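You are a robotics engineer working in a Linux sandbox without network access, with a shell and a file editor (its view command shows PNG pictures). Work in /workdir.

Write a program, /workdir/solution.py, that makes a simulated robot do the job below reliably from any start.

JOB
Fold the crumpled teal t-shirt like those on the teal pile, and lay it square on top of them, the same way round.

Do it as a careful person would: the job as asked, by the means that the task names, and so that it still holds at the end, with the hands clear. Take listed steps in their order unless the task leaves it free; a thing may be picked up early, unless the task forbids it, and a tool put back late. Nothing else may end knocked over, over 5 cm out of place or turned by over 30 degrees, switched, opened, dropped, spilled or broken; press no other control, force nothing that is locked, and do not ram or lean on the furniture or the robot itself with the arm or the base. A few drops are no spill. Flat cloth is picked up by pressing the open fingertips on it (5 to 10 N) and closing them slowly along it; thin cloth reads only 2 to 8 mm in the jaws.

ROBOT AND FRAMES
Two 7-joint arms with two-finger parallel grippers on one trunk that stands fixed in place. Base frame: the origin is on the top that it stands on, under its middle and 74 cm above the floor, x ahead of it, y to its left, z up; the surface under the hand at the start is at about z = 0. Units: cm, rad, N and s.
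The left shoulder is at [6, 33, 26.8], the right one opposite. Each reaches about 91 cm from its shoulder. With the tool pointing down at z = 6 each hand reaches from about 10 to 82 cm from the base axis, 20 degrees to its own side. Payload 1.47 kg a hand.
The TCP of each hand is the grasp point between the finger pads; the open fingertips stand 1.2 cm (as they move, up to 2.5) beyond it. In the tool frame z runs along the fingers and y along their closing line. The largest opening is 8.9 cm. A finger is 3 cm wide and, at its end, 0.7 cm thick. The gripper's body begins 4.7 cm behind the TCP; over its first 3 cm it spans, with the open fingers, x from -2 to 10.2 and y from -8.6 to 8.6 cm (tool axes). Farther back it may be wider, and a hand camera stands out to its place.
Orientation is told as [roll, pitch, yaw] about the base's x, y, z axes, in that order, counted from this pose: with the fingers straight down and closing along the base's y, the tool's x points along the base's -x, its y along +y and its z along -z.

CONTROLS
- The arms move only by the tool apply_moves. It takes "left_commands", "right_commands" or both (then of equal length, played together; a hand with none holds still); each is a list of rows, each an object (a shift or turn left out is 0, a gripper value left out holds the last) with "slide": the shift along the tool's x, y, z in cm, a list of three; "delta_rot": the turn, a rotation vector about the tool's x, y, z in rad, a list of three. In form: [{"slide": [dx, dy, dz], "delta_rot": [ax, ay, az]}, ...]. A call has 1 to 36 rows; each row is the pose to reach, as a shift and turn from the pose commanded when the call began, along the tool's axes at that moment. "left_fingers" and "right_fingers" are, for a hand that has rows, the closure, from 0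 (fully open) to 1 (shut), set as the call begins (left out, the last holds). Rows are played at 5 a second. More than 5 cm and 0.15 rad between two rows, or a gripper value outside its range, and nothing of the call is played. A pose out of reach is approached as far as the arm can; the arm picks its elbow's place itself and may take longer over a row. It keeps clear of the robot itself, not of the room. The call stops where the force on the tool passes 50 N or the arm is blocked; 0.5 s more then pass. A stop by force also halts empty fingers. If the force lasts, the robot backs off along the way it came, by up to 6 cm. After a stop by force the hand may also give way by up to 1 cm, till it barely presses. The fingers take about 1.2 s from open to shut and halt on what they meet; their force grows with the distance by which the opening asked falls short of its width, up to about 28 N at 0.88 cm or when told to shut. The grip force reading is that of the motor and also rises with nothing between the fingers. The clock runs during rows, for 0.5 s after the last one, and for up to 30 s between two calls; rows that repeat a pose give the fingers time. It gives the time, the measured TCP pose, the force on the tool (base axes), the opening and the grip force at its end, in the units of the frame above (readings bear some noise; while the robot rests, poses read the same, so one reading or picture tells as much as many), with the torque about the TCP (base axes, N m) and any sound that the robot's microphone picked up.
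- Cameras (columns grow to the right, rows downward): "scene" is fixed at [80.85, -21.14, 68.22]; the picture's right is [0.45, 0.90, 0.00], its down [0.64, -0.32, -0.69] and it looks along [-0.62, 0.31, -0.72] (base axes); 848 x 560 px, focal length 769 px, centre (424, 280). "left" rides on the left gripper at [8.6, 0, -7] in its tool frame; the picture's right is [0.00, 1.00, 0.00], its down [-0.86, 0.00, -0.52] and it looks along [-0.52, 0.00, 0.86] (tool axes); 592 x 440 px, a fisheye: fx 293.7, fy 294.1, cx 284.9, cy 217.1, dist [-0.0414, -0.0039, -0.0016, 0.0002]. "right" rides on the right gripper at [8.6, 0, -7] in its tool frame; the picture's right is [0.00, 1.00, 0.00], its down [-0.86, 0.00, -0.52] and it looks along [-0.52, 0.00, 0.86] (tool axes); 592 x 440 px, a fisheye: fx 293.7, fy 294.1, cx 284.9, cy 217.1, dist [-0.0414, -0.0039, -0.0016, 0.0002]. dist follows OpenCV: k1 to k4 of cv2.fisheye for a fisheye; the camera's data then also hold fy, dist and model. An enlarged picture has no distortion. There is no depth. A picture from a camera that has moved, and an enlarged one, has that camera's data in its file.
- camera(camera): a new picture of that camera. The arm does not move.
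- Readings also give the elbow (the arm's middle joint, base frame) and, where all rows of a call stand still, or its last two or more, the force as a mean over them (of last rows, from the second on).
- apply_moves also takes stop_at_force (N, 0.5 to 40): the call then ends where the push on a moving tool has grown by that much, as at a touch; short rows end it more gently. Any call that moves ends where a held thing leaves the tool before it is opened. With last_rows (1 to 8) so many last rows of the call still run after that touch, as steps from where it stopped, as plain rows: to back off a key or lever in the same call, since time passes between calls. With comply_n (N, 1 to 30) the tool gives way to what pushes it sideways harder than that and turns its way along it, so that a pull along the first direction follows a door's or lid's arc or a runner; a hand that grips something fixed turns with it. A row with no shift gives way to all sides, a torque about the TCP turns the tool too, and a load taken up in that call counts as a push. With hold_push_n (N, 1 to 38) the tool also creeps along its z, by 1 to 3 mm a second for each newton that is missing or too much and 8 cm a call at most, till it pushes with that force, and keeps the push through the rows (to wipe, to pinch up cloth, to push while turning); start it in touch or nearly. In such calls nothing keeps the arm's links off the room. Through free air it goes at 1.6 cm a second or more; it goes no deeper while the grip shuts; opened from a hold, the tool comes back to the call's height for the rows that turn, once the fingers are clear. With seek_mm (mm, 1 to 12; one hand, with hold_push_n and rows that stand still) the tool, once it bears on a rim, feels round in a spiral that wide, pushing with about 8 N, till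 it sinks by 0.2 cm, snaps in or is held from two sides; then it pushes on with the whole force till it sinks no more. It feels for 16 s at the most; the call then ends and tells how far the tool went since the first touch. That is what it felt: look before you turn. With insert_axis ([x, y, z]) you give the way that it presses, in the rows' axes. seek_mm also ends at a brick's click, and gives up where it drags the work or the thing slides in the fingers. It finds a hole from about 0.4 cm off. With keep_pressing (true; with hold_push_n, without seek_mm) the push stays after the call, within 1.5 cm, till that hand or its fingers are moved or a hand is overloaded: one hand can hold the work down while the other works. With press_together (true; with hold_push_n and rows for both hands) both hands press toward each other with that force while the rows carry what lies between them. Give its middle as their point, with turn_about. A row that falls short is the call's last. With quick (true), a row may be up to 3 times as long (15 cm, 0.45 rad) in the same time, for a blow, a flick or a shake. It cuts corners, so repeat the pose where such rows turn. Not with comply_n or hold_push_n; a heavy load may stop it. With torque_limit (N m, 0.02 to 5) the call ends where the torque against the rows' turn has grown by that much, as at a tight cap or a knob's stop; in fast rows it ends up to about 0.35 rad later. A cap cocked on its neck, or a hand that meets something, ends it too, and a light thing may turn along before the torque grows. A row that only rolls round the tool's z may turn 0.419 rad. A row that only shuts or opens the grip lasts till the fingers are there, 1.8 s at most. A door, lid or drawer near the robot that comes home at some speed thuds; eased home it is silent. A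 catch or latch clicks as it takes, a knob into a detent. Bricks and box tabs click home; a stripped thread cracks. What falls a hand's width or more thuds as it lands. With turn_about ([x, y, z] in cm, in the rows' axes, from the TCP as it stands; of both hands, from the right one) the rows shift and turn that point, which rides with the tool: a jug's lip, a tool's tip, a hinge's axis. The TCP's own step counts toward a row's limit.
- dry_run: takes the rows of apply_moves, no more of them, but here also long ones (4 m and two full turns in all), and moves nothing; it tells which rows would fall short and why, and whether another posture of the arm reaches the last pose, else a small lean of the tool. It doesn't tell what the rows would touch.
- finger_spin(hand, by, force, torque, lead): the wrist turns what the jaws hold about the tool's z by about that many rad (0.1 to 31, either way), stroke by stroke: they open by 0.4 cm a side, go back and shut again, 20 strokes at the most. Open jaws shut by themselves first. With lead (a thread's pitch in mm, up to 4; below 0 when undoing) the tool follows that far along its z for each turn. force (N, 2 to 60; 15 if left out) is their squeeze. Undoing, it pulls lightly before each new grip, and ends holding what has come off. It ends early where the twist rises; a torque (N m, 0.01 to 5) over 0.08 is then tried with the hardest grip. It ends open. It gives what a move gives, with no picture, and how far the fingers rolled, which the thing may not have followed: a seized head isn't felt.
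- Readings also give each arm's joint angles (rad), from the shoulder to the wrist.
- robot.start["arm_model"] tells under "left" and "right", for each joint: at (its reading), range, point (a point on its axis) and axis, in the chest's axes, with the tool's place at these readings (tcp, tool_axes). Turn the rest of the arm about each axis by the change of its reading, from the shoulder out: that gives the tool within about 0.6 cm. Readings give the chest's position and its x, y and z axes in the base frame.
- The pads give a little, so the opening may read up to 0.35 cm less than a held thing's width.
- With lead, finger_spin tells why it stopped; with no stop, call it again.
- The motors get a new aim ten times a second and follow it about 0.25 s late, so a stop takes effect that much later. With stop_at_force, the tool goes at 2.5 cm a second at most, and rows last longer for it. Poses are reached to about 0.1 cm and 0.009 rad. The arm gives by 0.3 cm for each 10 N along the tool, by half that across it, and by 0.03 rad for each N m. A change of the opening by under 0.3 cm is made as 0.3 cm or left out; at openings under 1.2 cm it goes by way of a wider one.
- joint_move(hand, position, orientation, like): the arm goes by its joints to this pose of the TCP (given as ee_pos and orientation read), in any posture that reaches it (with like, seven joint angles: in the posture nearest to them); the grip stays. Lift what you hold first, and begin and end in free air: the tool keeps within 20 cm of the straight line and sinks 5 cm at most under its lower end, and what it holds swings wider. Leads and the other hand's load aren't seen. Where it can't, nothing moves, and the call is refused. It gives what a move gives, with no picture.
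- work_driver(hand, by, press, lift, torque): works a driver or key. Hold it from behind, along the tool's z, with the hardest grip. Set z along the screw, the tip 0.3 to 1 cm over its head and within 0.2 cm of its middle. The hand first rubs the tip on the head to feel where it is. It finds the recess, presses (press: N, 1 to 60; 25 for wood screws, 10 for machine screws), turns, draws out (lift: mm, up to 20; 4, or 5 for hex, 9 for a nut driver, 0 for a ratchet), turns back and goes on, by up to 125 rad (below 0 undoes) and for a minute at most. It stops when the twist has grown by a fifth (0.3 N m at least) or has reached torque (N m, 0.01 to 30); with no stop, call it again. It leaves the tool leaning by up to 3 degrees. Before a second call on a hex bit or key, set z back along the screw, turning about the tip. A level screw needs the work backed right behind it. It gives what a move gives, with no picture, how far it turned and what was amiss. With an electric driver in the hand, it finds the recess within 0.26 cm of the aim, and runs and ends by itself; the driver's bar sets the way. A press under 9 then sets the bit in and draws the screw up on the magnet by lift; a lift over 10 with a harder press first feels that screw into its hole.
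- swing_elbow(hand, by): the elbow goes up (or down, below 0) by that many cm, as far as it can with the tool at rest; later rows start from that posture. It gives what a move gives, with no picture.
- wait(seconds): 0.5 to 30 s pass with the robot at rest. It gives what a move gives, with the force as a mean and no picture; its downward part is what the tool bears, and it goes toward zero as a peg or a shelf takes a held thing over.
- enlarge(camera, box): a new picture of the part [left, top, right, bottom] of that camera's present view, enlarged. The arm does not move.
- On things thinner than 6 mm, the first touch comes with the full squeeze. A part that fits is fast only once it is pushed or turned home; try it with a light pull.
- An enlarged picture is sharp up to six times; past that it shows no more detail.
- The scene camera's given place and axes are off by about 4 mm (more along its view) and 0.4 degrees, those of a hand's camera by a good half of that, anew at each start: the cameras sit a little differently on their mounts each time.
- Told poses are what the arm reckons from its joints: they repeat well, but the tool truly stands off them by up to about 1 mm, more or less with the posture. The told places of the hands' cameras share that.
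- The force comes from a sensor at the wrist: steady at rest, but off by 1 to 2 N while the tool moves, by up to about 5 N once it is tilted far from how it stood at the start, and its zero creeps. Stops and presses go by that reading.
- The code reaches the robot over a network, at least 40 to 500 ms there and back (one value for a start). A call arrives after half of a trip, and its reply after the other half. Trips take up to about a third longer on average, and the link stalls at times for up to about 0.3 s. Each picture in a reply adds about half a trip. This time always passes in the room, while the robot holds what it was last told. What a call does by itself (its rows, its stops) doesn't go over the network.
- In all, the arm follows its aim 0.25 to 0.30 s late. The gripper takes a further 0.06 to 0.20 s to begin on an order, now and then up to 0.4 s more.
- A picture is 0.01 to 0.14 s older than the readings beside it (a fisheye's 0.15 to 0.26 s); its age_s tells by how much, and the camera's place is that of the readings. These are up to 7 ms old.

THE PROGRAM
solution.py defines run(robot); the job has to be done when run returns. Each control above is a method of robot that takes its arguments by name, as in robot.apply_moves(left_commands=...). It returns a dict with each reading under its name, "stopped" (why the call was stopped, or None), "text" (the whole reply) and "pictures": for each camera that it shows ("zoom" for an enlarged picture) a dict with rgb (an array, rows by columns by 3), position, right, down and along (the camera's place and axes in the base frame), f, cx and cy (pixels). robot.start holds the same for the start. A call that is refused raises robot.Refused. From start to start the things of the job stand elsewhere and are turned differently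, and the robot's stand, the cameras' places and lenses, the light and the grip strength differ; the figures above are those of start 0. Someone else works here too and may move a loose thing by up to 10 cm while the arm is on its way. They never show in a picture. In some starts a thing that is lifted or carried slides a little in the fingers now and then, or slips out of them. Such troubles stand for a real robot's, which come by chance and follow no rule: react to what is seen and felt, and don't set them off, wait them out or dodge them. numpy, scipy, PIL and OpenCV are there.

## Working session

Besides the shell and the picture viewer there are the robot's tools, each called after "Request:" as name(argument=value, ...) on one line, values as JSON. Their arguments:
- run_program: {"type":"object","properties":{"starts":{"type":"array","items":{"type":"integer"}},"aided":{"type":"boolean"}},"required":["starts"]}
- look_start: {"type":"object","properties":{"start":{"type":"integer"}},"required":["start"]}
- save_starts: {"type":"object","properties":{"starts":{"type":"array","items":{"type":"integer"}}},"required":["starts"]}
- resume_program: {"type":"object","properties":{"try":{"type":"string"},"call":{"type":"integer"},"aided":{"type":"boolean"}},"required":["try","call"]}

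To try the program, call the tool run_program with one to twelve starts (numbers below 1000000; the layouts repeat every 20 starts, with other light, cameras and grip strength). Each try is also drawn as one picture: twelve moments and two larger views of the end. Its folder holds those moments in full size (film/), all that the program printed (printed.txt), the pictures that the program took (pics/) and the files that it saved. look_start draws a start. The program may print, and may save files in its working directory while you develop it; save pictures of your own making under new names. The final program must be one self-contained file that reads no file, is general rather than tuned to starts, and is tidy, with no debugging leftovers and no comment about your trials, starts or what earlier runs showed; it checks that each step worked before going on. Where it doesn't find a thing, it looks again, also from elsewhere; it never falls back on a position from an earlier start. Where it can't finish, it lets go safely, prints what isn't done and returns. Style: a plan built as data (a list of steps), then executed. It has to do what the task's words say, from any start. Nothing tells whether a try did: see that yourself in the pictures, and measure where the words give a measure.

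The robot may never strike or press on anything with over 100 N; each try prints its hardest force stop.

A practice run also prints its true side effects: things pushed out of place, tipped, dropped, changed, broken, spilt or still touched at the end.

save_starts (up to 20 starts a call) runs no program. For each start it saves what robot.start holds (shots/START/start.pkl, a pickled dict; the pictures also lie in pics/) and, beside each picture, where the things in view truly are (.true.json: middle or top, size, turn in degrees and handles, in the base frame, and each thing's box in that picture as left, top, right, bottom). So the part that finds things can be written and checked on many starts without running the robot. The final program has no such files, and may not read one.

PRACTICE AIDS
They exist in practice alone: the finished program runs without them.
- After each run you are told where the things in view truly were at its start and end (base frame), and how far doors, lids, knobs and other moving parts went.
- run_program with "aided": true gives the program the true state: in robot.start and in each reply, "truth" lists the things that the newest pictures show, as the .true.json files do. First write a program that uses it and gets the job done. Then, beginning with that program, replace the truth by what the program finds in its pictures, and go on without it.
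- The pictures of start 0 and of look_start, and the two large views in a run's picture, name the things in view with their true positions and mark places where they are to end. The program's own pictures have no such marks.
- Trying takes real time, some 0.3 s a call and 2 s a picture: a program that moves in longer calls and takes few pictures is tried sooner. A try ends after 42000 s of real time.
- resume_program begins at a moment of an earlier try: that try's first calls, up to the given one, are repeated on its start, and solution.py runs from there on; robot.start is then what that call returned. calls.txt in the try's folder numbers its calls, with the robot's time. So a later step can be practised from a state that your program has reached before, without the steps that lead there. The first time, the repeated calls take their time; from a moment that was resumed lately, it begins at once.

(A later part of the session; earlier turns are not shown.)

```bash
cd /workdir; ls runs/104_start375; cat runs/104_start375/log.txt | cut -c1-220 | head -150
```

```text
calls.txt
film
film.png
log.txt
look015.pkl
look045.pkl
look062.pkl
look074.pkl
look079.pkl
look091.pkl
look101.pkl
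look113.pkl
mid039.pkl
pics
pile009.pkl
pile117.pkl
printed.txt
solution.py
== find_things
#1 t=2 joint 42.6,18.2,32.0 o0.00,-0.00,1.57 F0.1,-0.2,0.2 w8.88 g0 j0.4,-0.3,0.0,2.1,0.0,1.4,-1.2 e3,34,56 | 43.2,-16.6,25.7 o0.00,0.00,0.00 F0.1,0.0,0.0 w8.88 g0 j1.4,-0.4,-0.9,2.2,-0.3,1.2,-2.4 e9,-42,55
#2 t=5 joint 42.6,18.2,32.0 o0.00,-0.00,1.57 F0.3,-0.2,0.0 w8.88 g0 j0.4,-0.3,0.0,2.1,0.0,1.4,-1.2 e3,34,56 | 43.1,-16.6,32.0 o-0.00,0.00,-1.57 F0.1,0.0,-0.1 w8.88 g0 j0.3,-0.2,0.1,2.0,0.0,1.4,-1.2 e4,-33,56
#3 t=7 apply 45.0,39.8,37.9 o-0.00,0.35,1.57 F0.1,0.0,0.0 w8.88 g0 j0.2,-0.2,-0.5,1.8,0.2,1.6,-1.9 e5,36,56 | 45.0,-19.6,38.1 o0.00,0.35,-1.57 F-0.3,0.1,-0.1 w8.88 g0 j0.3,-0.3,-0.1,1.9,0.3,1.4,-1.4 e3,-35,56
#6 t=10 apply 42.6,54.8,38.0 o-0.00,0.35,1.57 F-0.1,-0.1,0.1 w8.88 g0 j0.0,0.0,-0.8,1.6,0.3,1.8,-2.3 e10,36,56 | 45.0,-19.7,38.1 o0.00,0.35,-1.57 F-0.2,0.0,0.0 w8.88 g0 j0.3,-0.3,-0.1,1.9,0.3,1.4,-1.4 e3,-35,56
#8 t=12 apply 52.8,54.7,38.0 o0.00,0.35,1.57 F-0.1,0.0,-0.5 w8.88 g0 j-0.1,0.4,-0.7,1.2,0.5,1.9,-2.2 e21,38,52 | 45.0,-19.7,38.1 o0.00,0.35,-1.57 F-0.3,0.0,0.0 w8.88 g0 j0.3,-0.3,-0.1,1.9,0.3,1.4,-1.4 e3,-35,56
== choose_bench
pile Frame(origin=array([47.3, 45. ]), u=array([1., 0.])) 35.399993896484375 28.399995803833008 3.2 bench Frame(origin=array([43.5, 25.3]), u=array([1., 0.]))
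== feel_pile
#10 t=15 apply 39.2,45.1,7.4 o-0.00,-0.01,1.57 F0.0,-0.2,0.2 w0.0 g23 j0.2,-0.1,-0.6,2.7,-0.1,0.6,-1.8 e8,36,56 | 45.0,-19.7,38.1 o0.00,0.35,-1.57 F-0.2,0.1,-0.1 w8.88 g0 j0.3,-0.3,-0.1,1.9,0.3,1.4,-1.4 e3,-35,56
#11 t=20 apply 39.2,45.2,6.2 o-0.00,-0.00,1.58 F-0.8,-0.2,3.9 w0.0 g22 j0.2,-0.1,-0.6,2.7,-0.1,0.5,-1.9 e9,35,56 | 45.0,-19.7,38.1 o0.00,0.35,-1.57 F-0.1,0.0,-0.1 w8.88 g0 j0.3,-0.3,-0.1,1.9,0.3,1.4,-1.4 e3,-35,56
#12 t=22 apply 39.3,44.9,22.3 o0.00,-0.00,1.57 F0.1,-0.3,-0.1 w0.0 g23 j0.2,-0.4,-0.5,2.4,-0.2,1.1,-1.7 e-2,37,55 | 45.0,-19.7,38.1 o0.00,0.35,-1.57 F-0.1,0.0,0.0 w8.88 g0 j0.3,-0.3,-0.1,1.9,0.3,1.4,-1.4 e3,-35,56
felt 3.750024999931667
== take_cuff
#13 t=24 apply 49.3,16.4,38.1 o0.00,0.35,1.57 F-0.2,-0.2,0.3 w8.88 g0 j0.4,-0.1,-0.2,1.8,0.3,1.4,-1.4 e8,33,56 | 49.4,-19.0,38.0 o0.00,0.35,-1.57 F-0.3,0.1,-0.1 w8.88 g0 j0.3,-0.1,-0.1,1.8,0.3,1.4,-1.5 e7,-33,56
#16 t=28 apply 56.5,10.6,26.0 o0.00,0.35,1.57 F-0.1,-0.4,0.1 w8.88 g0 j0.5,0.2,-0.2,1.8,0.4,1.1,-1.5 e16,29,55 | 61.8,-32.7,26.0 o-0.00,0.35,-1.57 F0.0,0.2,-0.1 w8.88 g0 j0.1,0.3,-0.3,1.6,0.4,1.3,-1.9 e20,-33,53
#19 t=30 apply 51.5,12.6,25.9 o-0.01,0.35,1.57 F0.5,-0.3,0.3 w8.88 g0 j0.5,-0.0,-0.2,2.0,0.4,1.1,-1.5 e11,32,56 | 61.9,-32.7,26.0 o-0.00,0.35,-1.57 F-0.1,0.3,-0.1 w8.88 g0 j0.1,0.3,-0.3,1.6,0.4,1.3,-1.9 e20,-33,53
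#22 t=32 apply 46.4,10.5,26.1 o0.00,0.34,1.57 F0.2,-0.3,0.0 w8.88 g0 j0.5,-0.1,-0.1,2.2,0.4,1.0,-1.4 e7,33,56 | 61.9,-32.7,26.0 o-0.00,0.35,-1.57 F-0.2,0.2,-0.1 w8.88 g0 j0.1,0.3,-0.3,1.6,0.4,1.3,-1.9 e20,-33,53
cuff [51.49  4.87] [51.66  4.63] 6.467789 hem [61.98  3.08]
#26 t=36 apply 51.5,4.9,13.1 o-0.00,0.00,1.05 F0.2,-0.5,-0.1 w3.96 g0 j0.6,0.3,-0.0,1.9,0.0,0.9,-1.6 e18,25,53 | 61.9,-32.7,26.0 o-0.00,0.35,-1.58 F-0.1,0.1,0.0 w8.88 g0 j0.1,0.3,-0.3,1.6,0.4,1.3,-1.9 e20,-33,53
#28 t=39 apply 51.5,4.9,8.3 o0.00,-0.00,1.05 F-0.2,-0.3,0.2 w3.96 g0 j0.6,0.4,-0.1,2.0,0.0,0.8,-1.6 e19,24,52 | 61.9,-32.7,26.0 o-0.00,0.35,-1.58 F-0.1,0.3,0.0 w8.88 g0 j0.1,0.3,-0.3,1.6,0.4,1.3,-1.9 e20,-33,53
#29 t=41 apply 51.5,4.8,8.1 o-0.00,0.01,1.06 F0.2,-0.1,0.0 w0.2 g28 j0.6,0.4,-0.1,2.0,0.0,0.8,-1.6 e19,24,52 | 61.9,-32.7,26.0 o-0.00,0.35,-1.58 F-0.1,0.2,0.0 w8.88 g0 j0.1,0.3,-0.3,1.6,0.4,1.3,-1.9 e20,-33,53
#30 t=44 apply 35.8,8.6,20.0 o0.00,-0.01,1.05 F0.0,-0.6,-0.4 w0.2 g28 j0.7,-0.2,0.0,2.4,-0.0,1.0,-1.4 e4,34,57 | 61.9,-32.7,26.0 o-0.00,0.35,-1.58 F-0.1,0.0,-0.1 w8.88 g0 j0.1,0.3,-0.3,1.6,0.4,1.3,-1.9 e20,-33,53
== take_hem
#31 t=46 apply 35.8,8.6,20.0 o0.00,-0.01,1.05 F0.1,-0.3,-0.4 w0.2 g27 j0.7,-0.2,0.0,2.4,-0.0,1.0,-1.4 e4,34,57 | 61.9,3.1,7.5 o0.00,-0.00,-1.82 F0.2,0.1,0.3 w4.36 g0 j0.7,0.9,-0.2,1.2,0.2,1.1,-0.8 e26,-17,42
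#32 t=49 apply 35.8,8.6,20.0 o0.00,-0.01,1.05 F0.1,-0.4,-0.1 w0.2 g28 j0.7,-0.2,0.0,2.4,-0.0,1.0,-1.4 e4,34,57 | 62.1,3.1,2.8 o-0.00,-0.00,-1.82 F-0.4,-0.3,3.3 w4.36 g1 j0.7,0.9,-0.2,1.2,0.2,1.0,-0.8 e27,-17,40
#33 t=51 apply 35.8,8.6,20.0 o0.00,-0.01,1.05 F0.1,-0.5,-0.3 w0.2 g28 j0.7,-0.2,0.0,2.4,-0.0,1.0,-1.4 e4,34,57 | 62.0,3.1,2.8 o0.00,0.01,-1.82 F-0.5,0.3,4.7 w0.24 g28 j0.7,0.9,-0.2,1.3,0.2,1.0,-0.8 e27,-17,41
== hang
#34 t=58 apply 33.3,33.8,63.0 o-0.56,0.14,0.23 F0.1,-0.9,-0.3 w0.2 g28 j0.9,-0.3,-0.9,1.1,0.4,2.3,-2.6 e5,41,56 | 33.3,-21.6,69.6 o0.05,0.71,-1.54 F-0.5,0.6,-0.8 w0.24 g28 j0.9,-0.2,-0.8,0.9,0.7,2.1,-1.1 e7,-38,56
#35 t=59 apply 33.4,34.6,63.0 o-0.56,0.14,0.23 F0.0,-1.6,0.0 w0.2 g28 j0.9,-0.3,-1.0,1.0,0.4,2.3,-2.7 e6,41,56 | 33.3,-22.6,69.6 o0.05,0.71,-1.54 F-0.5,1.3,-1.2 w0.24 g28 j0.9,-0.2,-0.9,0.9,0.7,2.2,-1.1 e7,-38,56
== check_hang
span 54.68229160241945
== hang_again
== lay_out
#36 t=61 apply 23.0,30.3,62.2 o-0.54,0.14,0.23 F0.0,-0.8,-0.3 w0.2 g28 j0.6,-0.7,-0.5,1.4,0.3,2.2,-2.4 e-4,43,53 | 16.0,-24.8,66.3 o-0.00,0.66,-1.57 F-0.5,0.5,-0.8 w0.24 g28 j0.7,-0.8,-0.3,1.4,0.5,2.1,-0.8 e-6,-44,52
#37 t=69 apply 73.1,14.5,5.1 o0.00,0.00,1.56 F-0.1,-1.6,0.7 w0.2 g28 j0.4,1.0,-0.2,1.0,0.2,1.1,-1.4 e32,24,37 | 65.1,-40.9,5.1 o-0.00,-0.00,-1.58 F0.1,1.3,-0.2 w0.24 g28 j0.3,0.7,-0.6,1.7,0.5,0.9,-2.0 e28,-28,46
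#38 t=72 apply 59.6,14.4,17.2 o-0.00,-0.01,1.57 F0.2,-1.1,-0.4 w0.2 g28 j0.6,0.4,-0.3,1.7,0.1,1.1,-1.3 e20,25,52 | 59.7,-40.6,10.9 o0.00,0.00,-1.57 F-0.1,0.7,-0.1 w0.24 g28 j0.5,0.5,-0.7,1.9,0.4,0.9,-2.0 e23,-28,51
== find_crease
collar at [-8.5 -0.9] [ 7.5 -0.3] 15.499999427795412
== fold_far_side
#40 t=75 apply 41.3,14.5,4.3 o-0.34,0.01,1.57 F0.0,-0.8,0.4 w0.2 g28 j0.6,0.1,-0.2,2.7,-1.0,0.1,-0.2 e13,30,56 | 50.8,-40.7,4.4 o0.35,-0.00,-1.57 F-0.4,0.8,0.4 w0.24 g28 j0.3,0.2,-0.4,2.5,0.9,0.1,-2.5 e18,-31,54
#41 t=77 apply 41.3,14.5,4.3 o-0.35,0.01,1.57 F0.2,-0.4,0.1 w3.12 g0 j0.6,0.1,-0.2,2.7,-1.0,0.1,-0.2 e13,30,56 | 50.7,-40.7,4.4 o0.35,-0.00,-1.57 F-0.2,0.0,0.2 w3.12 g0 j0.3,0.2,-0.4,2.5,0.9,0.1,-2.5 e18,-31,54
#42 t=79 apply 39.9,14.5,16.1 o-0.34,0.01,1.57 F-0.1,-0.5,-0.1 w3.12 g0 j0.8,-0.4,-0.3,2.7,-0.5,0.6,-0.6 e3,38,56 | 49.3,-40.8,16.2 o0.35,-0.00,-1.57 F-0.2,0.1,0.1 w3.12 g0 j0.4,-0.2,-0.6,2.6,-0.2,0.4,-1.7 e5,-37,56
== see_spread
#43 t=81 apply 41.4,20.9,38.1 o-0.00,0.35,1.57 F0.1,-0.1,-0.2 w8.88 g0 j1.0,-0.6,-0.6,2.1,0.0,1.4,-1.2 e2,45,54 | 41.5,-36.3,38.0 o0.01,0.35,-1.57 F-0.3,-0.1,0.0 w8.88 g0 j0.5,-0.5,-0.6,2.0,0.1,1.6,-1.6 e-0,-40,55
flat Frame(origin=array([57.86, 23.6 ]), u=array([1.  , 0.01])) len 61.9 med 62.4 collar -14.059803340374998 -14.059803340374998 sides [[-33.5, -0.5], [-41.5, -0.1], [-43.8, 0.0], [-34.9, 0.3], [-34.0, 0.2], [-32.1, -0.1
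== take_far_side
#46 t=85 apply 57.2,20.2,7.7 o0.15,-0.00,1.59 F-0.2,0.0,-0.6 w4.44 g0 j0.9,0.6,-0.7,1.8,0.5,1.1,-1.7 e22,20,48 | 57.8,-36.5,7.6 o-0.16,-0.00,-1.56 F0.1,0.0,-0.1 w4.36 g0 j0.5,0.6,-0.6,1.8,0.4,1.0,-1.9 e24,-27,49
#49 t=88 apply 57.0,20.2,2.7 o0.15,-0.00,1.59 F0.1,-0.2,-0.1 w4.44 g1 j0.8,0.7,-0.7,1.8,0.6,1.0,-1.7 e23,19,46 | 57.8,-36.5,2.8 o-0.15,-0.00,-1.56 F0.1,0.4,0.2 w4.36 g0 j0.5,0.6,-0.6,1.9,0.4,0.9,-1.9 e26,-26,48
#50 t=90 apply 57.1,20.2,2.9 o0.15,0.01,1.58 F-0.3,-0.4,2.4 w0.36 g28 j0.8,0.7,-0.7,1.8,0.6,1.0,-1.7 e23,19,47 | 57.9,-36.5,2.9 o-0.14,0.01,-1.56 F-1.0,-0.3,4.5 w0.4 g28 j0.5,0.6,-0.6,1.9,0.4,0.9,-1.9 e26,-26,48
#51 t=94 apply 22.5,22.1,42.4 o0.00,0.11,1.57 F0.1,-0.9,-0.7 w0.36 g28 j1.1,-1.0,-0.3,2.2,-0.1,1.8,-0.7 e-2,53,48 | 22.5,-33.5,42.3 o0.00,0.11,-1.57 F-0.1,0.5,-0.8 w0.36 g28 j0.6,-1.0,-0.3,2.2,-0.1,1.9,-1.2 e-12,-46,46
#52 t=96 apply 22.5,22.5,42.3 o0.01,0.11,1.57 F-0.1,-0.8,-0.6 w0.36 g28 j1.1,-1.0,-0.3,2.2,-0.2,1.8,-0.7 e-2,53,47 | 22.5,-34.0,42.3 o0.00,0.11,-1.58 F-0.2,0.4,-0.6 w0.36 g28 j0.6,-1.0,-0.3,2.2,-0.1,1.9,-1.2 e-12,-46,46
#53 t=96 apply 22.5,23.0,42.3 o0.00,0.11,1.57 F0.0,-0.3,-0.5 w0.36 g28 j1.1,-1.0,-0.3,2.2,-0.2,1.8,-0.7 e-2,53,47 | 22.5,-34.5,42.3 o0.00,0.11,-1.58 F-0.2,0.5,-0.9 w0.36 g28 j0.6,-1.0,-0.3,2.2,-0.2,1.9,-1.2 e-12,-46,46
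#54 t=98 apply 22.5,23.5,42.3 o0.01,0.11,1.57 F0.2,-0.8,-0.9 w0.36 g28 j1.1,-1.0,-0.3,2.2,-0.2,1.9,-0.7 e-3,53,47 | 22.5,-35.0,42.3 o0.00,0.11,-1.57 F-0.2,0.6,-0.8 w0.36 g28 j0.6,-1.0,-0.3,2.2,-0.2,2.0,-1.2 e-12,-46,46
#55 t=98 apply 22.5,24.1,42.3 o0.01,0.11,1.57 F0.1,-1.0,-1.1 w0.36 g28 j1.1,-1.0,-0.3,2.2,-0.2,1.9,-0.7 e-3,53,47 | 22.4,-35.5,42.3 o0.00,0.11,-1.57 F-0.2,0.8,-0.9 w0.36 g28 j0.6,-1.0,-0.3,2.2,-0.2,2.0,-1.2 e-12,-46,46
#56 t=100 apply 22.5,24.6,42.4 o0.00,0.11,1.57 F-0.1,-1.7,-0.6 w0.36 g28 j1.1,-1.0,-0.3,2.2,-0.2,1.9,-0.7 e-3,53,46 | 22.5,-36.1,42.3 o0.00,0.11,-1.58 F-0.2,1.1,-0.7 w0.36 g28 j0.6,-1.0,-0.3,2.2,-0.2,2.0,-1.2 e-12,-46,46
== lay_again
#57 t=104 apply 57.8,21.9,3.6 o0.50,-0.00,1.57 F-0.1,0.0,-0.3 w0.36 g28 j0.6,1.0,-0.7,1.3,0.6,1.6,-1.7 e30,20,40 | 57.6,-37.5,3.6 o-0.50,0.00,-1.57 F-0.7,-0.1,-0.9 w0.36 g28 j0.4,1.0,-0.7,1.4,0.5,1.5,-2.0 e32,-25,40
#58 t=105 apply 57.8,21.8,3.7 o0.50,-0.00,1.57 F0.0,0.1,-0.1 w3.04 g0 j0.6,1.0,-0.7,1.3,0.6,1.6,-1.7 e29,20,40 | 57.6,-37.4,3.7 o-0.50,0.00,-1.56 F-0.1,-0.2,-0.4 w3.08 g0 j0.4,1.0,-0.7,1.4,0.5,1.5,-2.0 e31,-25,40
#59 t=107 apply 59.6,21.9,15.2 o0.50,-0.00,1.57 F-0.3,-0.3,-0.7 w3.04 g0 j0.5,0.9,-0.7,1.1,0.5,1.8,-1.6 e30,23,42 | 59.6,-37.4,15.2 o-0.50,0.00,-1.56 F0.2,0.4,-1.6 w3.08 g0 j0.4,0.9,-0.8,1.1,0.4,1.8,-1.9 e31,-27,42
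== check_laid
#60 t=109 apply 41.6,21.0,38.1 o0.00,0.35,1.57 F0.1,0.0,-0.3 w8.84 g0 j1.0,-0.6,-0.7,2.1,0.0,1.4,-1.2 e2,45,54 | 41.5,-36.4,38.0 o-0.00,0.35,-1.57 F0.0,-0.1,0.0 w8.84 g0 j0.7,-0.5,-0.8,2.0,-0.0,1.6,-1.5 e-0,-43,54
flat Frame(origin=array([58.13, 26.  ]), u=array([1., 0.])) len 66.4 med 67.0 collar -13.230093390728978 -13.230093390728978 sides [[-32.3, 0.5], [-41.6, -0.2], [-43.4, -0.4], [-35.2, -0.0], [-35.0, 0.2], [-34.5, -0.1], 
== fold_near_side
near {'left': (-34.23009339072898, -9.610983258367762), 'right': (-32.49492304924938, -63.91763566789878)} width 27.399995803833008
#63 t=113 apply 23.8,16.2,7.6 o-0.03,-0.07,1.57 F0.2,-0.1,0.1 w4.4 g0 j0.9,-0.5,-0.2,3.0,-0.2,0.7,-0.6 e1,41,55 | 26.2,-37.9,7.9 o-0.17,0.07,-1.58 F0.0,0.2,-0.5 w4.44 g0 j0.4,-0.7,-0.8,2.9,-0.5,1.0,-1.5 e-7,-42,52
#66 t=116 apply 24.0,16.0,2.8 o-0.02,-0.06,1.57 F-0.4,0.4,6.4 w4.44 g1 j0.9,-0.2,-0.2,3.0,-0.3,0.4,-0.6 e5,35,56 | 26.4,-38.3,3.1 o-0.17,0.07,-1.58 F0.2,1.0,3.7 w4.48 g0 j0.4,-0.4,-0.9,3.0,-0.5,0.7,-1.5 e-0,-41,55
#67 t=119 apply 24.0,16.1,2.8 o-0.03,-0.07,1.58 F-1.7,-0.6,10.2 w0.4 g6 j0.9,-0.3,-0.2,3.0,-0.3,0.4,-0.6 e5,35,57 | 26.2,-38.2,2.9 o-0.18,0.07,-1.57 F0.4,0.4,3.5 w0.12 g1 j0.5,-0.4,-0.9,3.0,-0.5,0.7,-1.5 e0,-40,55
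#68 t=120 apply 24.0,16.1,2.8 o-0.03,-0.07,1.58 F-1.8,-0.6,10.4 w0.4 g7 j0.9,-0.3,-0.2,3.0,-0.3,0.4,-0.6 e5,35,57 | 26.2,-38.2,3.0 o-0.18,0.07,-1.57 F0.4,0.5,3.4 w0.12 g1 j0.5,-0.4,-0.9,3.0,-0.5,0.7,-1.5 e0,-40,55
#69 t=123 apply 36.0,17.2,3.4 o0.40,-0.00,1.57 F0.0,-0.5,0.1 w0.4 g7 j1.0,0.3,-0.6,2.4,0.3,1.0,-1.4 e15,25,54 | 38.5,-38.7,3.7 o-0.40,0.00,-1.57 F0.0,0.0,-0.3 w0.08 g0 j0.7,0.3,-0.8,2.4,0.2,1.0,-1.9 e17,-28,54
#70 t=125 apply 36.0,17.1,3.4 o0.40,-0.00,1.57 F0.1,-0.3,-0.1 w3.08 g0 j1.0,0.3,-0.6,2.4,0.3,1.0,-1.4 e15,25,54 | 38.5,-38.7,3.7 o-0.40,0.00,-1.57 F-0.1,0.1,-0.4 w3.08 g0 j0.7,0.3,-0.8,2.4,0.2,1.0,-1.9 e17,-28,54
#71 t=126 apply 37.5,17.2,15.1 o0.40,-0.00,1.57 F0.0,-0.1,-0.5 w3.12 g0 j1.0,0.0,-0.6,2.2,0.1,1.3,-1.3 e11,31,56 | 40.0,-38.7,15.5 o-0.39,0.00,-1.57 F0.2,0.2,0.1 w3.08 g0 j0.7,-0.0,-0.9,2.2,-0.1,1.3,-1.7 e11,-34,56
== check_strip
#72 t=128 apply 43.3,21.6,38.0 o0.00,0.35,1.57 F-0.2,-0.1,0.3 w8.88 g0 j0.9,-0.4,-0.6,2.0,0.1,1.4,-1.3 e3,42,55 | 43.2,-35.8,38.0 o-0.00,0.35,-1.58 F-0.4,0.2,0.1 w8.84 g0 j0.7,-0.5,-0.8,1.9,0.0,1.5,-1.6 e1,-42,55
flat Frame(origin=array([58.42, 26.2 ]), u=array([ 1.  , -0.02])) len 66.4 med 67.2 collar -13.51249401616767 -13.51249401616767 sides [[-28.1, 0.3], [-34.6, -0.2], [-34.0, -0.2], [-31.1, 0.3], [-32.8, 0.3], [-33.8, -0.0
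SAY fold the near side in: the sides are not folded in
#75 t=132 apply 43.3,21.6,38.0 o0.01,0.35,1.57 F0.0,-0.3,0.1 w4.96 g0 j0.9,-0.4,-0.6,2.0,0.1,1.4,-1.3 e3,42,55 | 43.2,-35.7,37.9 o-0.01,0.35,-1.58 F-0.2,0.3,-0.1 w4.96 g0 j0.7,-0.5,-0.8,1.9,0.0,1.5,-1.6 e1,-42,55
#76 t=133 apply 43.3,22.9,49.8 o0.00,0.35,1.57 F-0.2,-0.6,0.1 w4.96 g0 j0.9,-0.3,-0.7,1.6,0.2,1.7,-1.3 e6,39,56 | 43.2,-37.1,49.7 o-0.00,0.35,-1.58 F-0.6,0.0,-0.2 w4.96 g0 j0.8,-0.3,-0.9,1.4,0.1,1.9,-1.6 e6,-39,56
#77 t=135 apply 41.5,21.0,37.9 o0.00,0.35,1.57 F0.1,-0.1,0.1 w8.88 g0 j0.9,-0.5,-0.6,2.1,0.1,1.4,-1.2 e1,43,55 | 41.5,-36.3,38.0 o0.00,0.35,-1.57 F-0.4,0.2,0.1 w8.84 g0 j0.7,-0.5,-0.8,2.0,-0.0,1.6,-1.5 e-0,-43,54
flat Frame(origin=array([58.43, 26.  ]), u=array([ 1.  , -0.02])) len 66.2 med 67.0 collar -13.217799274011117 -13.217799274011117 sides [[-28.1, 0.3], [-34.8, -0.2], [-34.1, -0.2], [-30.9, 0.1], [-32.8, 0.2], [-33.8, 0.
== fold_near_side
near {'left': (-34.217799274011114, -17.23864641635015), 'right': (-33.04297446147151, -61.52578404827841)} width 27.399995803833008
#80 t=138 apply 23.8,9.3,7.7 o-0.10,0.00,1.56 F0.2,-0.3,-0.2 w4.44 g0 j0.9,-0.3,0.1,2.9,-0.1,0.5,-0.5 e3,37,56 | 25.0,-35.1,8.1 o-0.26,0.04,-1.59 F-0.1,0.2,-0.2 w4.4 g0 j0.5,-0.6,-0.7,2.9,-0.4,1.0,-1.4 e-5,-42,53
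#83 t=142 apply 23.8,9.3,2.7 o-0.10,-0.00,1.55 F0.2,0.0,0.4 w4.44 g0 j0.8,-0.1,0.1,2.9,-0.2,0.3,-0.4 e7,31,57 | 25.1,-35.1,3.3 o-0.26,0.03,-1.59 F0.4,0.4,3.4 w4.4 g0 j0.5,-0.4,-0.7,3.0,-0.4,0.8,-1.4 e1,-40,55
#84 t=144 apply 23.6,9.3,2.8 o-0.11,0.00,1.55 F0.7,0.3,2.9 w0.6 g13 j0.8,-0.1,0.1,2.9,-0.3,0.3,-0.4 e7,32,57 | 25.0,-35.1,3.0 o-0.26,0.04,-1.59 F-0.3,0.2,1.1 w0.2 g27 j0.5,-0.4,-0.8,3.0,-0.4,0.8,-1.4 e1,-40,55
#85 t=145 apply 23.6,9.3,2.8 o-0.11,0.00,1.55 F0.7,0.1,2.9 w0.6 g13 j0.8,-0.1,0.1,2.9,-0.3,0.3,-0.4 e7,32,57 | 25.0,-35.1,3.0 o-0.26,0.04,-1.59 F-0.4,0.1,1.1 w0.2 g29 j0.5,-0.4,-0.8,3.0,-0.4,0.8,-1.4 e1,-40,55
#86 t=148 apply 36.2,9.9,3.6 o0.41,0.00,1.55 F0.2,-0.2,1.2 w0.52 g28 j0.8,0.3,-0.2,2.2,0.3,1.0,-1.3 e17,24,53 | 38.2,-35.9,3.8 o-0.40,0.00,-1.58 F-0.1,0.2,-0.1 w0.2 g28 j0.7,0.2,-0.7,2.4,0.2,1.0,-1.8 e17,-29,54
#87 t=150 apply 36.2,9.9,3.6 o0.41,0.00,1.55 F-0.3,-0.1,1.0 w3.12 g0 j0.8,0.3,-0.2,2.2,0.3,1.0,-1.3 e17,24,53 | 38.2,-35.9,3.8 o-0.40,0.00,-1.58 F0.0,-0.1,-0.3 w3.12 g0 j0.7,0.2,-0.7,2.4,0.2,1.0,-1.8 e17,-29,54
#88 t=152 apply 37.7,9.8,15.3 o0.40,0.00,1.55 F0.1,-0.3,-0.6 w3.12 g0 j0.7,0.1,-0.2,2.1,0.2,1.3,-1.2 e13,28,55 | 39.7,-35.9,15.5 o-0.39,0.00,-1.58 F-0.2,0.0,-0.3 w3.12 g0 j0.7,-0.0,-0.8,2.3,-0.0,1.3,-1.6 e10,-34,56
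== check_strip
#89 t=154 apply 43.1,21.9,38.0 o0.01,0.35,1.57 F0.3,-0.2,0.0 w8.88 g0 j0.6,-0.4,-0.4,2.0,0.2,1.4,-1.4 e2,39,56 | 43.1,-35.4,38.0 o-0.00,0.35,-1.57 F-0.1,0.1,-0.2 w8.88 g0 j0.7,-0.5,-0.8,1.9,0.0,1.5,-1.6 e1,-42,55
flat Frame(origin=array([58.77, 26.2 ]), u=array([ 1.  , -0.04])) len 66.3 med 66.9 collar -13.541110229895944 -13.541110229895944 sides [[-28.6, 0.1], [-28.8, -0.2], [-28.9, -0.3], [-28.0, 0.3], [-27.2, 0.4], [-26.7, 0.
== fold_sleeve
cuff [-28.15 -19.08] side -27.399995803833008
#92 t=158 apply 29.6,8.2,7.6 o-0.10,0.00,1.53 F0.5,-0.2,0.0 w4.0 g0 j0.7,-0.2,0.2,2.8,-0.1,0.5,-0.7 e5,32,57 | 43.1,-35.4,37.9 o-0.00,0.35,-1.57 F-0.1,0.1,-0.2 w8.88 g0 j0.7,-0.5,-0.8,1.9,0.0,1.5,-1.6 e1,-42,55
#94 t=161 apply 29.9,8.1,2.9 o-0.10,-0.00,1.54 F-0.7,-0.3,3.4 w4.0 g1 j0.6,0.0,0.2,2.8,-0.2,0.3,-0.6 e10,29,56 | 43.1,-35.4,37.9 o-0.00,0.35,-1.57 F0.0,0.1,-0.3 w8.88 g0 j0.7,-0.5,-0.8,1.9,0.0,1.5,-1.6 e1,-42,55
#95 t=162 apply 29.9,8.0,3.2 o-0.10,0.01,1.53 F1.7,-0.3,10.7 w0.52 g29 j0.6,0.0,0.2,2.8,-0.2,0.3,-0.6 e10,29,56 | 43.1,-35.4,37.9 o-0.00,0.35,-1.57 F-0.1,0.1,-0.2 w8.88 g0 j0.7,-0.5,-0.8,1.9,0.0,1.5,-1.6 e1,-42,55
#96 t=166 apply 48.8,9.1,4.2 o0.41,0.02,1.54 F-0.2,-0.5,2.5 w0.52 g27 j0.4,0.6,0.0,1.7,0.2,1.2,-1.3 e25,24,48 | 43.1,-35.4,37.9 o-0.00,0.35,-1.57 F-0.1,0.0,-0.2 w8.88 g0 j0.7,-0.5,-0.8,1.9,0.0,1.5,-1.6 e1,-42,55
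#97 t=168 apply 48.7,9.1,4.1 o0.41,0.02,1.54 F0.1,-0.3,0.2 w3.12 g0 j0.4,0.6,-0.0,1.8,0.2,1.2,-1.3 e25,24,48 | 43.1,-35.4,37.9 o-0.00,0.35,-1.57 F-0.2,0.1,-0.2 w8.88 g0 j0.7,-0.5,-0.8,1.9,0.0,1.5,-1.6 e1,-42,55
#98 t=169 apply 50.3,9.2,15.9 o0.41,0.02,1.54 F0.1,0.1,0.0 w3.12 g0 j0.4,0.5,0.0,1.6,0.2,1.5,-1.2 e23,26,50 | 43.1,-35.4,37.9 o-0.00,0.35,-1.57 F-0.1,0.1,-0.3 w8.88 g0 j0.7,-0.5,-0.8,1.9,0.0,1.5,-1.6 e1,-42,55
== check_sleeve
#99 t=172 apply 42.5,22.4,38.0 o0.00,0.35,1.57 F0.1,-0.1,0.0 w8.88 g0 j0.3,-0.4,-0.2,2.0,0.3,1.5,-1.5 e0,36,56 | 42.6,-34.8,38.1 o-0.00,0.35,-1.57 F-0.5,-0.1,-0.3 w8.88 g0 j0.7,-0.5,-0.7,2.0,0.0,1.5,-1.6 e1,-42,55
flat Frame(origin=array([58.77, 25.6 ]), u=array([ 1.  , -0.04])) len 64.1 med 64.8 collar None -11.352914484218864 sides [[-19.9, -0.3], [-19.1, -0.3], [-18.3, -0.1], [-20.3, 0.5], [-24.1, 0.5], [-25.9, 0.1], [-27.9, -1
== bring_hem_nearer
carry 10
#102 t=177 apply 31.3,-15.2,20.5 o0.00,0.00,1.53 F0.2,-0.4,0.1 w4.44 g0 j0.7,0.3,0.5,1.8,-0.2,1.1,-0.4 e15,23,53 | 57.8,-24.4,20.5 o0.00,0.00,-1.62 F-0.1,0.3,-0.1 w4.44 g0 j0.8,0.3,-0.7,1.9,0.2,1.1,-1.5 e16,-27,54
#103 t=179 apply 32.8,-19.1,7.5 o-0.10,0.00,1.52 F0.1,-0.3,-0.2 w4.44 g0 j0.8,0.6,0.4,1.8,-0.4,0.8,-0.2 e19,18,49 | 56.2,-20.3,7.5 o-0.10,0.00,-1.61 F0.0,0.0,-0.2 w4.44 g0 j0.8,0.5,-0.6,1.9,0.4,0.9,-1.5 e21,-23,50
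#106 t=183 apply 32.8,-19.2,2.7 o-0.10,0.00,1.53 F0.0,-0.1,0.9 w4.44 g0 j0.8,0.7,0.4,1.8,-0.5,0.7,-0.2 e20,16,47 | 56.2,-20.2,2.7 o-0.10,0.00,-1.62 F-0.2,0.3,0.2 w4.44 g0 j0.7,0.6,-0.5,1.9,0.4,0.8,-1.6 e23,-21,49
#107 t=184 apply 32.8,-19.3,2.9 o-0.10,-0.00,1.52 F0.0,0.1,4.3 w0.4 g28 j0.8,0.7,0.3,1.8,-0.5,0.7,-0.2 e20,16,47 | 56.4,-20.2,2.9 o-0.10,0.00,-1.62 F-2.0,0.1,5.1 w0.4 g28 j0.7,0.6,-0.5,1.9,0.4,0.8,-1.6 e23,-21,49
#108 t=187 apply 33.5,-9.1,4.8 o0.00,0.00,1.53 F0.4,-0.7,0.3 w0.4 g28 j0.6,0.4,0.4,2.1,-0.3,0.7,-0.4 e19,22,52 | 56.4,-10.3,4.7 o-0.00,0.00,-1.62 F-0.8,-0.1,0.3 w0.36 g28 j0.9,0.6,-0.5,1.9,0.4,0.8,-1.4 e20,-19,49
#109 t=189 apply 33.4,-9.1,4.7 o0.00,0.00,1.53 F-0.3,-0.5,0.3 w3.08 g0 j0.6,0.4,0.4,2.1,-0.3,0.7,-0.4 e19,22,52 | 56.4,-10.3,4.7 o-0.00,0.00,-1.62 F0.2,0.1,0.1 w3.08 g0 j0.9,0.6,-0.5,1.9,0.4,0.8,-1.4 e20,-19,49
#110 t=190 apply 33.4,-9.1,16.8 o-0.00,0.00,1.53 F0.1,-0.5,0.2 w3.08 g0 j0.5,0.2,0.5,2.0,-0.1,1.0,-0.5 e14,26,55 | 56.4,-10.2,16.8 o0.00,-0.00,-1.61 F0.0,-0.2,-0.3 w3.08 g0 j1.0,0.4,-0.6,1.8,0.3,1.0,-1.3 e17,-22,52
== check_strip
#111 t=194 apply 42.4,22.0,38.0 o0.00,0.34,1.57 F0.0,-0.4,-0.1 w8.88 g0 j0.2,-0.4,-0.1,2.0,0.3,1.5,-1.5 e0,34,56 | 42.4,-35.5,37.9 o-0.00,0.35,-1.57 F-0.2,0.0,-0.2 w8.84 g0 j0.8,-0.5,-0.8,2.0,-0.0,1.5,-1.5 e0,-44,54
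flat Frame(origin=array([58.61, 25.6 ]), u=array([ 1.  , -0.04])) len 53.3 med 53.9 collar None -11.192587703029485 sides [[-19.8, -0.2], [-19.3, -0.2], [-18.5, -0.1], [-25.0, 0.9], [-26.8, 0.2], [-28.1, -1.3]]
== see_pile_again
#114 t=197 apply 42.3,54.6,37.9 o0.00,0.35,1.57 F0.0,-0.7,-0.2 w8.88 g0 j-0.1,0.0,-0.6,1.6,0.3,1.8,-2.2 e10,36,56 | 42.4,-35.4,37.9 o-0.00,0.35,-1.57 F-0.2,0.0,-0.1 w8.84 g0 j0.8,-0.5,-0.8,2.0,-0.0,1.5,-1.5 e1,-44,54
#116 t=199 apply 52.3,54.6,37.9 o0.00,0.36,1.57 F-0.1,-0.2,-0.1 w8.88 g0 j-0.2,0.4,-0.6,1.2,0.5,1.9,-2.2 e20,38,53 | 42.4,-35.4,37.9 o-0.00,0.35,-1.57 F-0.1,0.1,-0.2 w8.84 g0 j0.8,-0.5,-0.8,2.0,-0.0,1.5,-1.5 e1,-44,54
== fold_up_hem
#118 t=202 joint 52.2,54.7,32.0 o0.00,-0.00,1.57 F0.1,0.2,-0.1 w8.88 g0 j-0.4,0.1,-0.0,1.6,0.0,1.4,-2.0 e14,36,55 | 42.4,-35.4,37.9 o-0.00,0.35,-1.57 F-0.1,0.0,-0.1 w8.84 g0 j0.8,-0.5,-0.8,2.0,-0.0,1.5,-1.5 e1,-44,54
#119 t=203 joint 52.2,54.7,32.0 o-0.00,-0.00,1.57 F0.2,-0.2,-0.1 w8.88 g0 j-0.4,0.1,-0.0,1.6,0.0,1.4,-2.0 e14,36,55 | 42.4,-35.4,32.0 o0.00,0.00,-1.57 F-0.1,0.2,-0.1 w8.84 g0 j0.2,-0.4,-0.2,2.2,-0.1,1.4,-1.6 e-0,-35,56
#120 t=207 apply 31.7,9.6,24.6 o0.00,0.00,1.53 F0.1,-0.1,-0.2 w4.4 g0 j-0.0,-0.5,0.6,2.4,0.3,1.2,-1.2 e-6,30,54 | 53.5,-29.2,24.5 o0.00,-0.00,-1.61 F-0.1,0.3,-0.1 w4.4 g0 j0.3,0.0,-0.2,2.0,0.0,1.2,-1.5 e12,-32,56
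#121 t=210 apply 30.6,-25.6,7.7 o-0.10,-0.00,3.10 F0.3,-0.4,-0.2 w3.6 g0 j0.8,0.9,0.7,1.3,-0.6,1.2,1.4 e22,13,41 | 53.4,-29.6,7.7 o-0.10,0.02,-2.98 F0.1,0.0,0.0 w3.6 g0 j0.3,0.3,-0.2,2.2,0.2,0.7,-0.3 e18,-31,54
#124 t=214 apply 30.5,-25.7,2.8 o-0.10,0.00,3.11 F1.0,0.0,2.1 w3.64 g0 j0.8,1.0,0.6,1.3,-0.6,1.2,1.5 e23,12,39 | 53.4,-29.4,2.8 o-0.10,0.02,-2.98 F0.3,-0.3,2.4 w3.6 g0 j0.2,0.4,-0.2,2.2,0.3,0.6,-0.4 e21,-30,52
#125 t=216 apply 30.6,-25.8,2.9 o-0.10,0.01,3.11 F0.2,0.6,6.1 w0.4 g28 j0.8,1.0,0.6,1.3,-0.6,1.2,1.5 e23,12,39 | 53.4,-29.4,2.9 o-0.10,0.02,-2.98 F-0.9,1.4,7.1 w0.4 g28 j0.2,0.4,-0.2,2.2,0.3,0.6,-0.4 e21,-30,52
#126 t=222 apply 37.5,16.1,4.1 o0.02,0.02,3.08 F11.5,-17.5,2.9 w0.4 g28 j-1.1,0.3,1.5,2.6,-0.6,0.5,0.9 e15,39,54 | 58.3,-9.9,4.0 o-0.03,-0.01,-2.96 F-11.6,17.0,8.9 w0.48 g27 j0.5,0.6,-0.1,1.8,0.1,0.8,0.1 e24,-23,48
== gather_shoulders
#127 t=224 apply 36.2,18.5,3.8 o-0.20,-0.02,3.12 F0.2,-0.2,-0.3 w2.2 g0 j-0.9,0.2,1.4,2.6,-0.6,0.7,1.0 e15,35,55 | 59.8,-13.0,3.7 o-0.14,0.05,-2.99 F0.0,-0.5,0.6 w2.16 g0 j0.4,0.6,-0.0,1.9,0.3,0.6,-0.0 e25,-26,49
#128 t=225 apply 36.9,18.6,4.1 o-0.19,-0.01,3.11 F-0.2,-0.2,-0.2 w4.4 g0 j-0.9,0.2,1.4,2.6,-0.6,0.7,1.0 e14,36,55 | 59.2,-10.0,4.1 o-0.17,0.04,-2.99 F0.0,-0.2,-0.1 w4.48 g0 j0.4,0.6,-0.0,1.8,0.3,0.7,-0.0 e25,-25,49
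#129 t=227 apply 36.9,19.8,3.7 o-0.18,0.01,3.10 F0.2,-0.3,-0.1 w6.6 g0 j-1.0,0.2,1.4,2.6,-0.6,0.6,0.9 e14,35,55 | 59.3,-8.7,3.8 o-0.18,0.03,-2.98 F0.1,0.1,0.0 w6.68 g0 j0.4,0.6,-0.0,1.8,0.3,0.7,0.0 e25,-25,48
#130 t=228 apply 37.0,21.1,3.0 o-0.18,-0.00,3.10 F0.3,-0.3,-0.2 w8.88 g0 j-1.0,0.2,1.4,2.7,-0.7,0.6,0.9 e14,36,55 | 59.3,-7.5,3.0 o-0.18,0.04,-2.98 F-0.2,-0.1,0.1 w8.84 g0 j0.4,0.6,-0.0,1.8,0.3,0.7,0.0 e25,-25,48
#131 t=230 apply 37.0,21.4,1.7 o0.10,0.00,3.11 F-0.2,-0.5,1.4 w8.88 g0 j-1.2,0.3,1.4,2.7,-0.7,0.4,0.7 e15,42,54 | 59.5,-6.9,2.3 o0.09,-0.02,-2.98 F-1.6,1.8,7.8 w8.96 g1 j0.6,0.7,-0.2,1.6,0.0,0.8,0.3 e25,-20,45
#132 t=233 apply 36.8,17.6,2.9 o0.10,-0.00,3.10 F-0.1,-0.4,-0.1 w0.0 g22 j-1.1,0.4,1.4,2.7,-0.6,0.4,0.8 e15,41,54 | 59.3,-11.2,3.4 o0.11,-0.02,-2.98 F-2.2,-0.4,13.9 w0.64 g15 j0.6,0.6,-0.2,1.7,0.0,0.8,0.3 e25,-22,47
#133 t=234 apply 36.8,17.6,2.9 o0.10,-0.00,3.10 F-0.2,-0.1,-0.1 w0.0 g22 j-1.1,0.4,1.4,2.7,-0.6,0.4,0.8 e15,41,54 | 59.3,-11.2,3.4 o0.11,-0.02,-2.98 F-2.4,-0.2,14.0 w0.64 g15 j0.6,0.6,-0.2,1.7,0.0,0.8,0.3 e25,-22,47
#134 t=236 apply 36.8,17.5,4.2 o-0.18,0.00,3.10 F-0.1,-0.5,0.0 w2.2 g0 j-0.9,0.2,1.4,2.6,-0.6,0.7,1.0 e14,35,55 | 58.9,-11.2,3.5 o-0.17,0.03,-2.98 F0.4,-0.8,1.9 w2.24 g0 j0.4,0.6,-0.0,1.9,0.3,0.7,-0.0 e25,-26,49
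#135 t=237 apply 36.9,18.7,4.1 o-0.18,0.00,3.10 F0.3,-0.5,-0.1 w4.48 g0 j-0.9,0.2,1.4,2.6,-0.6,0.7,0.9 e14,35,56 | 59.1,-9.9,4.0 o-0.18,0.03,-2.98 F-0.1,-0.2,0.0 w4.44 g0 j0.4,0.6,-0.0,1.8,0.3,0.7,-0.0 e25,-26,49
#136 t=239 apply 36.9,19.8,3.7 o-0.17,-0.00,3.10 F0.2,-0.3,-0.1 w6.68 g0 j-1.0,0.2,1.4,2.6,-0.6,0.6,0.9 e13,35,56 | 59.2,-8.7,3.7 o-0.18,0.04,-2.98 F0.0,-0.1,0.2 w6.64 g0 j0.4,0.6,-0.0,1.8,0.3,0.7,0.0 e25,-25,48
#137 t=240 apply 37.0,21.1,3.0 o-0.18,-0.00,3.10 F-0.1,-0.3,0.0 w8.88 g0 j-0.9,0.2,1.3,2.6,-0.6,0.6,0.9 e14,35,55 | 59.3,-7.5,3.0 o-0.17,0.04,-2.98 F0.0,0.2,0.1 w8.88 g0 j0.4,0.6,-0.0,1.8,0.3,0.7,0.0 e25,-24,48
#138 t=242 apply 37.0,21.4,1.7 o0.10,0.00,3.10 F-0.1,-0.8,3.5 w8.92 g0 j-1.2,0.3,1.3,2.7,-0.6,0.4,0.7 e15,41,54 | 59.5,-6.9,2.1 o0.09,-0.02,-2.98 F-1.1,2.4,7.6 w9.0 g2 j0.6,0.7,-0.2,1.6,0.0,0.8,0.3 e26,-20,45
#139 t=245 apply 36.8,17.6,2.7 o0.10,0.01,3.11 F0.1,-0.3,0.0 w0.0 g23 j-1.1,0.3,1.4,2.7,-0.6,0.4,0.8 e15,40,54 | 59.3,-11.1,3.3 o0.10,-0.02,-2.98 F-0.8,1.3,12.9 w0.96 g27 j0.6,0.6,-0.2,1.7,0.0,0.8,0.2 e25,-22,47
#140 t=246 apply 36.8,17.6,2.7 o0.10,0.01,3.11 F0.3,-0.2,0.1 w0.0 g23 j-1.1,0.3,1.4,2.7,-0.6,0.4,0.8 e15,40,54 | 59.3,-11.1,3.3 o0.10,-0.02,-2.98 F-1.1,0.7,13.7 w0.96 g27 j0.6,0.6,-0.2,1.7,0.0,0.8,0.3 e25,-22,47
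#141 t=248 apply 36.8,17.5,4.3 o-0.18,-0.00,3.10 F0.1,-0.4,0.0 w2.2 g0 j-0.9,0.2,1.4,2.6,-0.6,0.7,0.9 e14,34,55 | 58.8,-11.3,3.4 o-0.17,0.03,-2.98 F0.4,0.2,1.1 w2.2 g0 j0.4,0.6,-0.0,1.9,0.3,0.7,-0.0 e25,-26,49
#142 t=249 apply 36.9,18.7,4.1 o-0.18,-0.00,3.11 F0.1,-0.1,-0.3 w4.48 g0 j-0.9,0.2,1.4,2.6,-0.5,0.6,0.9 e13,34,56 | 59.1,-10.0,4.0 o-0.18,0.04,-2.98 F-0.1,-0.1,0.0 w4.48 g0 j0.4,0.6,-0.0,1.9,0.3,0.7,-0.0 e25,-25,49
#143 t=251 apply 36.9,19.9,3.7 o-0.18,-0.00,3.10 F0.3,-0.3,-0.1 w6.68 g0 j-1.0,0.2,1.4,2.6,-0.6,0.6,0.9 e13,35,56 | 59.2,-8.7,3.7 o-0.17,0.03,-2.99 F-0.2,0.1,0.2 w6.68 g0 j0.4,0.6,-0.0,1.8,0.3,0.7,0.0 e25,-25,48
#144 t=252 apply 37.0,21.1,2.9 o-0.18,0.00,3.11 F-0.1,-0.3,-0.4 w8.88 g0 j-0.9,0.2,1.3,2.7,-0.6,0.6,0.9 e14,35,56 | 59.3,-7.5,3.0 o-0.17,0.04,-2.98 F-0.1,0.0,0.1 w8.88 g0 j0.4,0.6,-0.0,1.8,0.3,0.7,0.0 e25,-24,48
#145 t=254 apply 37.0,21.5,1.6 o0.07,0.00,3.11 F-0.6,-0.3,2.5 w8.88 g0 j-1.1,0.3,1.3,2.7,-0.6,0.4,0.7 e15,40,54 | 59.5,-6.8,2.2 o0.06,-0.01,-2.98 F0.0,-0.2,2.4 w8.96 g1 j0.6,0.7,-0.2,1.7,0.1,0.8,0.3 e25,-20,46 stopped in
SAY Gave up: a move was stopped: stopped in row 3 (left hand): the force on the tool changed by as much as was asked; the commanded pose now lies on the row's line, as far along as the tool got. Not done: lay the shirt o
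#146 t=260 apply 37.4,21.9,2.3 o0.02,0.00,3.12 F-4.7,17.3,31.0 w5.52 g13 j-1.2,0.3,1.4,2.7,-0.6,0.4,0.7 e14,39,55 | 59.6,-6.5,2.7 o0.05,-0.01,-2.98 F0.0,2.0,8.1 w5.0 g3 j0.6,0.7,-0.2,1.6,0.1,0.8,0.3 e25,-21,46
#147 t=262 apply 37.1,22.1,13.4 o0.08,0.00,3.10 F0.1,-0.5,-0.4 w5.0 g0 j-1.8,0.7,2.1,2.7,-0.6,0.9,0.8 e7,50,51 | 59.5,-6.5,14.1 o0.07,-0.01,-2.98 F0.0,0.2,0.1 w5.08 g0 j0.6,0.5,-0.2,1.6,0.0,1.1,0.3 e22,-22,49 stopped in 
#148 t=264 apply 37.1,22.1,13.4 o0.08,0.00,3.10 F0.2,-0.2,-0.3 w8.88 g0 j-1.8,0.7,2.1,2.7,-0.6,0.9,0.8 e7,50,52 | 59.5,-6.5,14.1 o0.07,-0.01,-2.98 F0.1,0.2,-0.2 w8.88 g0 j0.6,0.5,-0.2,1.6,0.0,1.1,0.3 e22,-22,49
```

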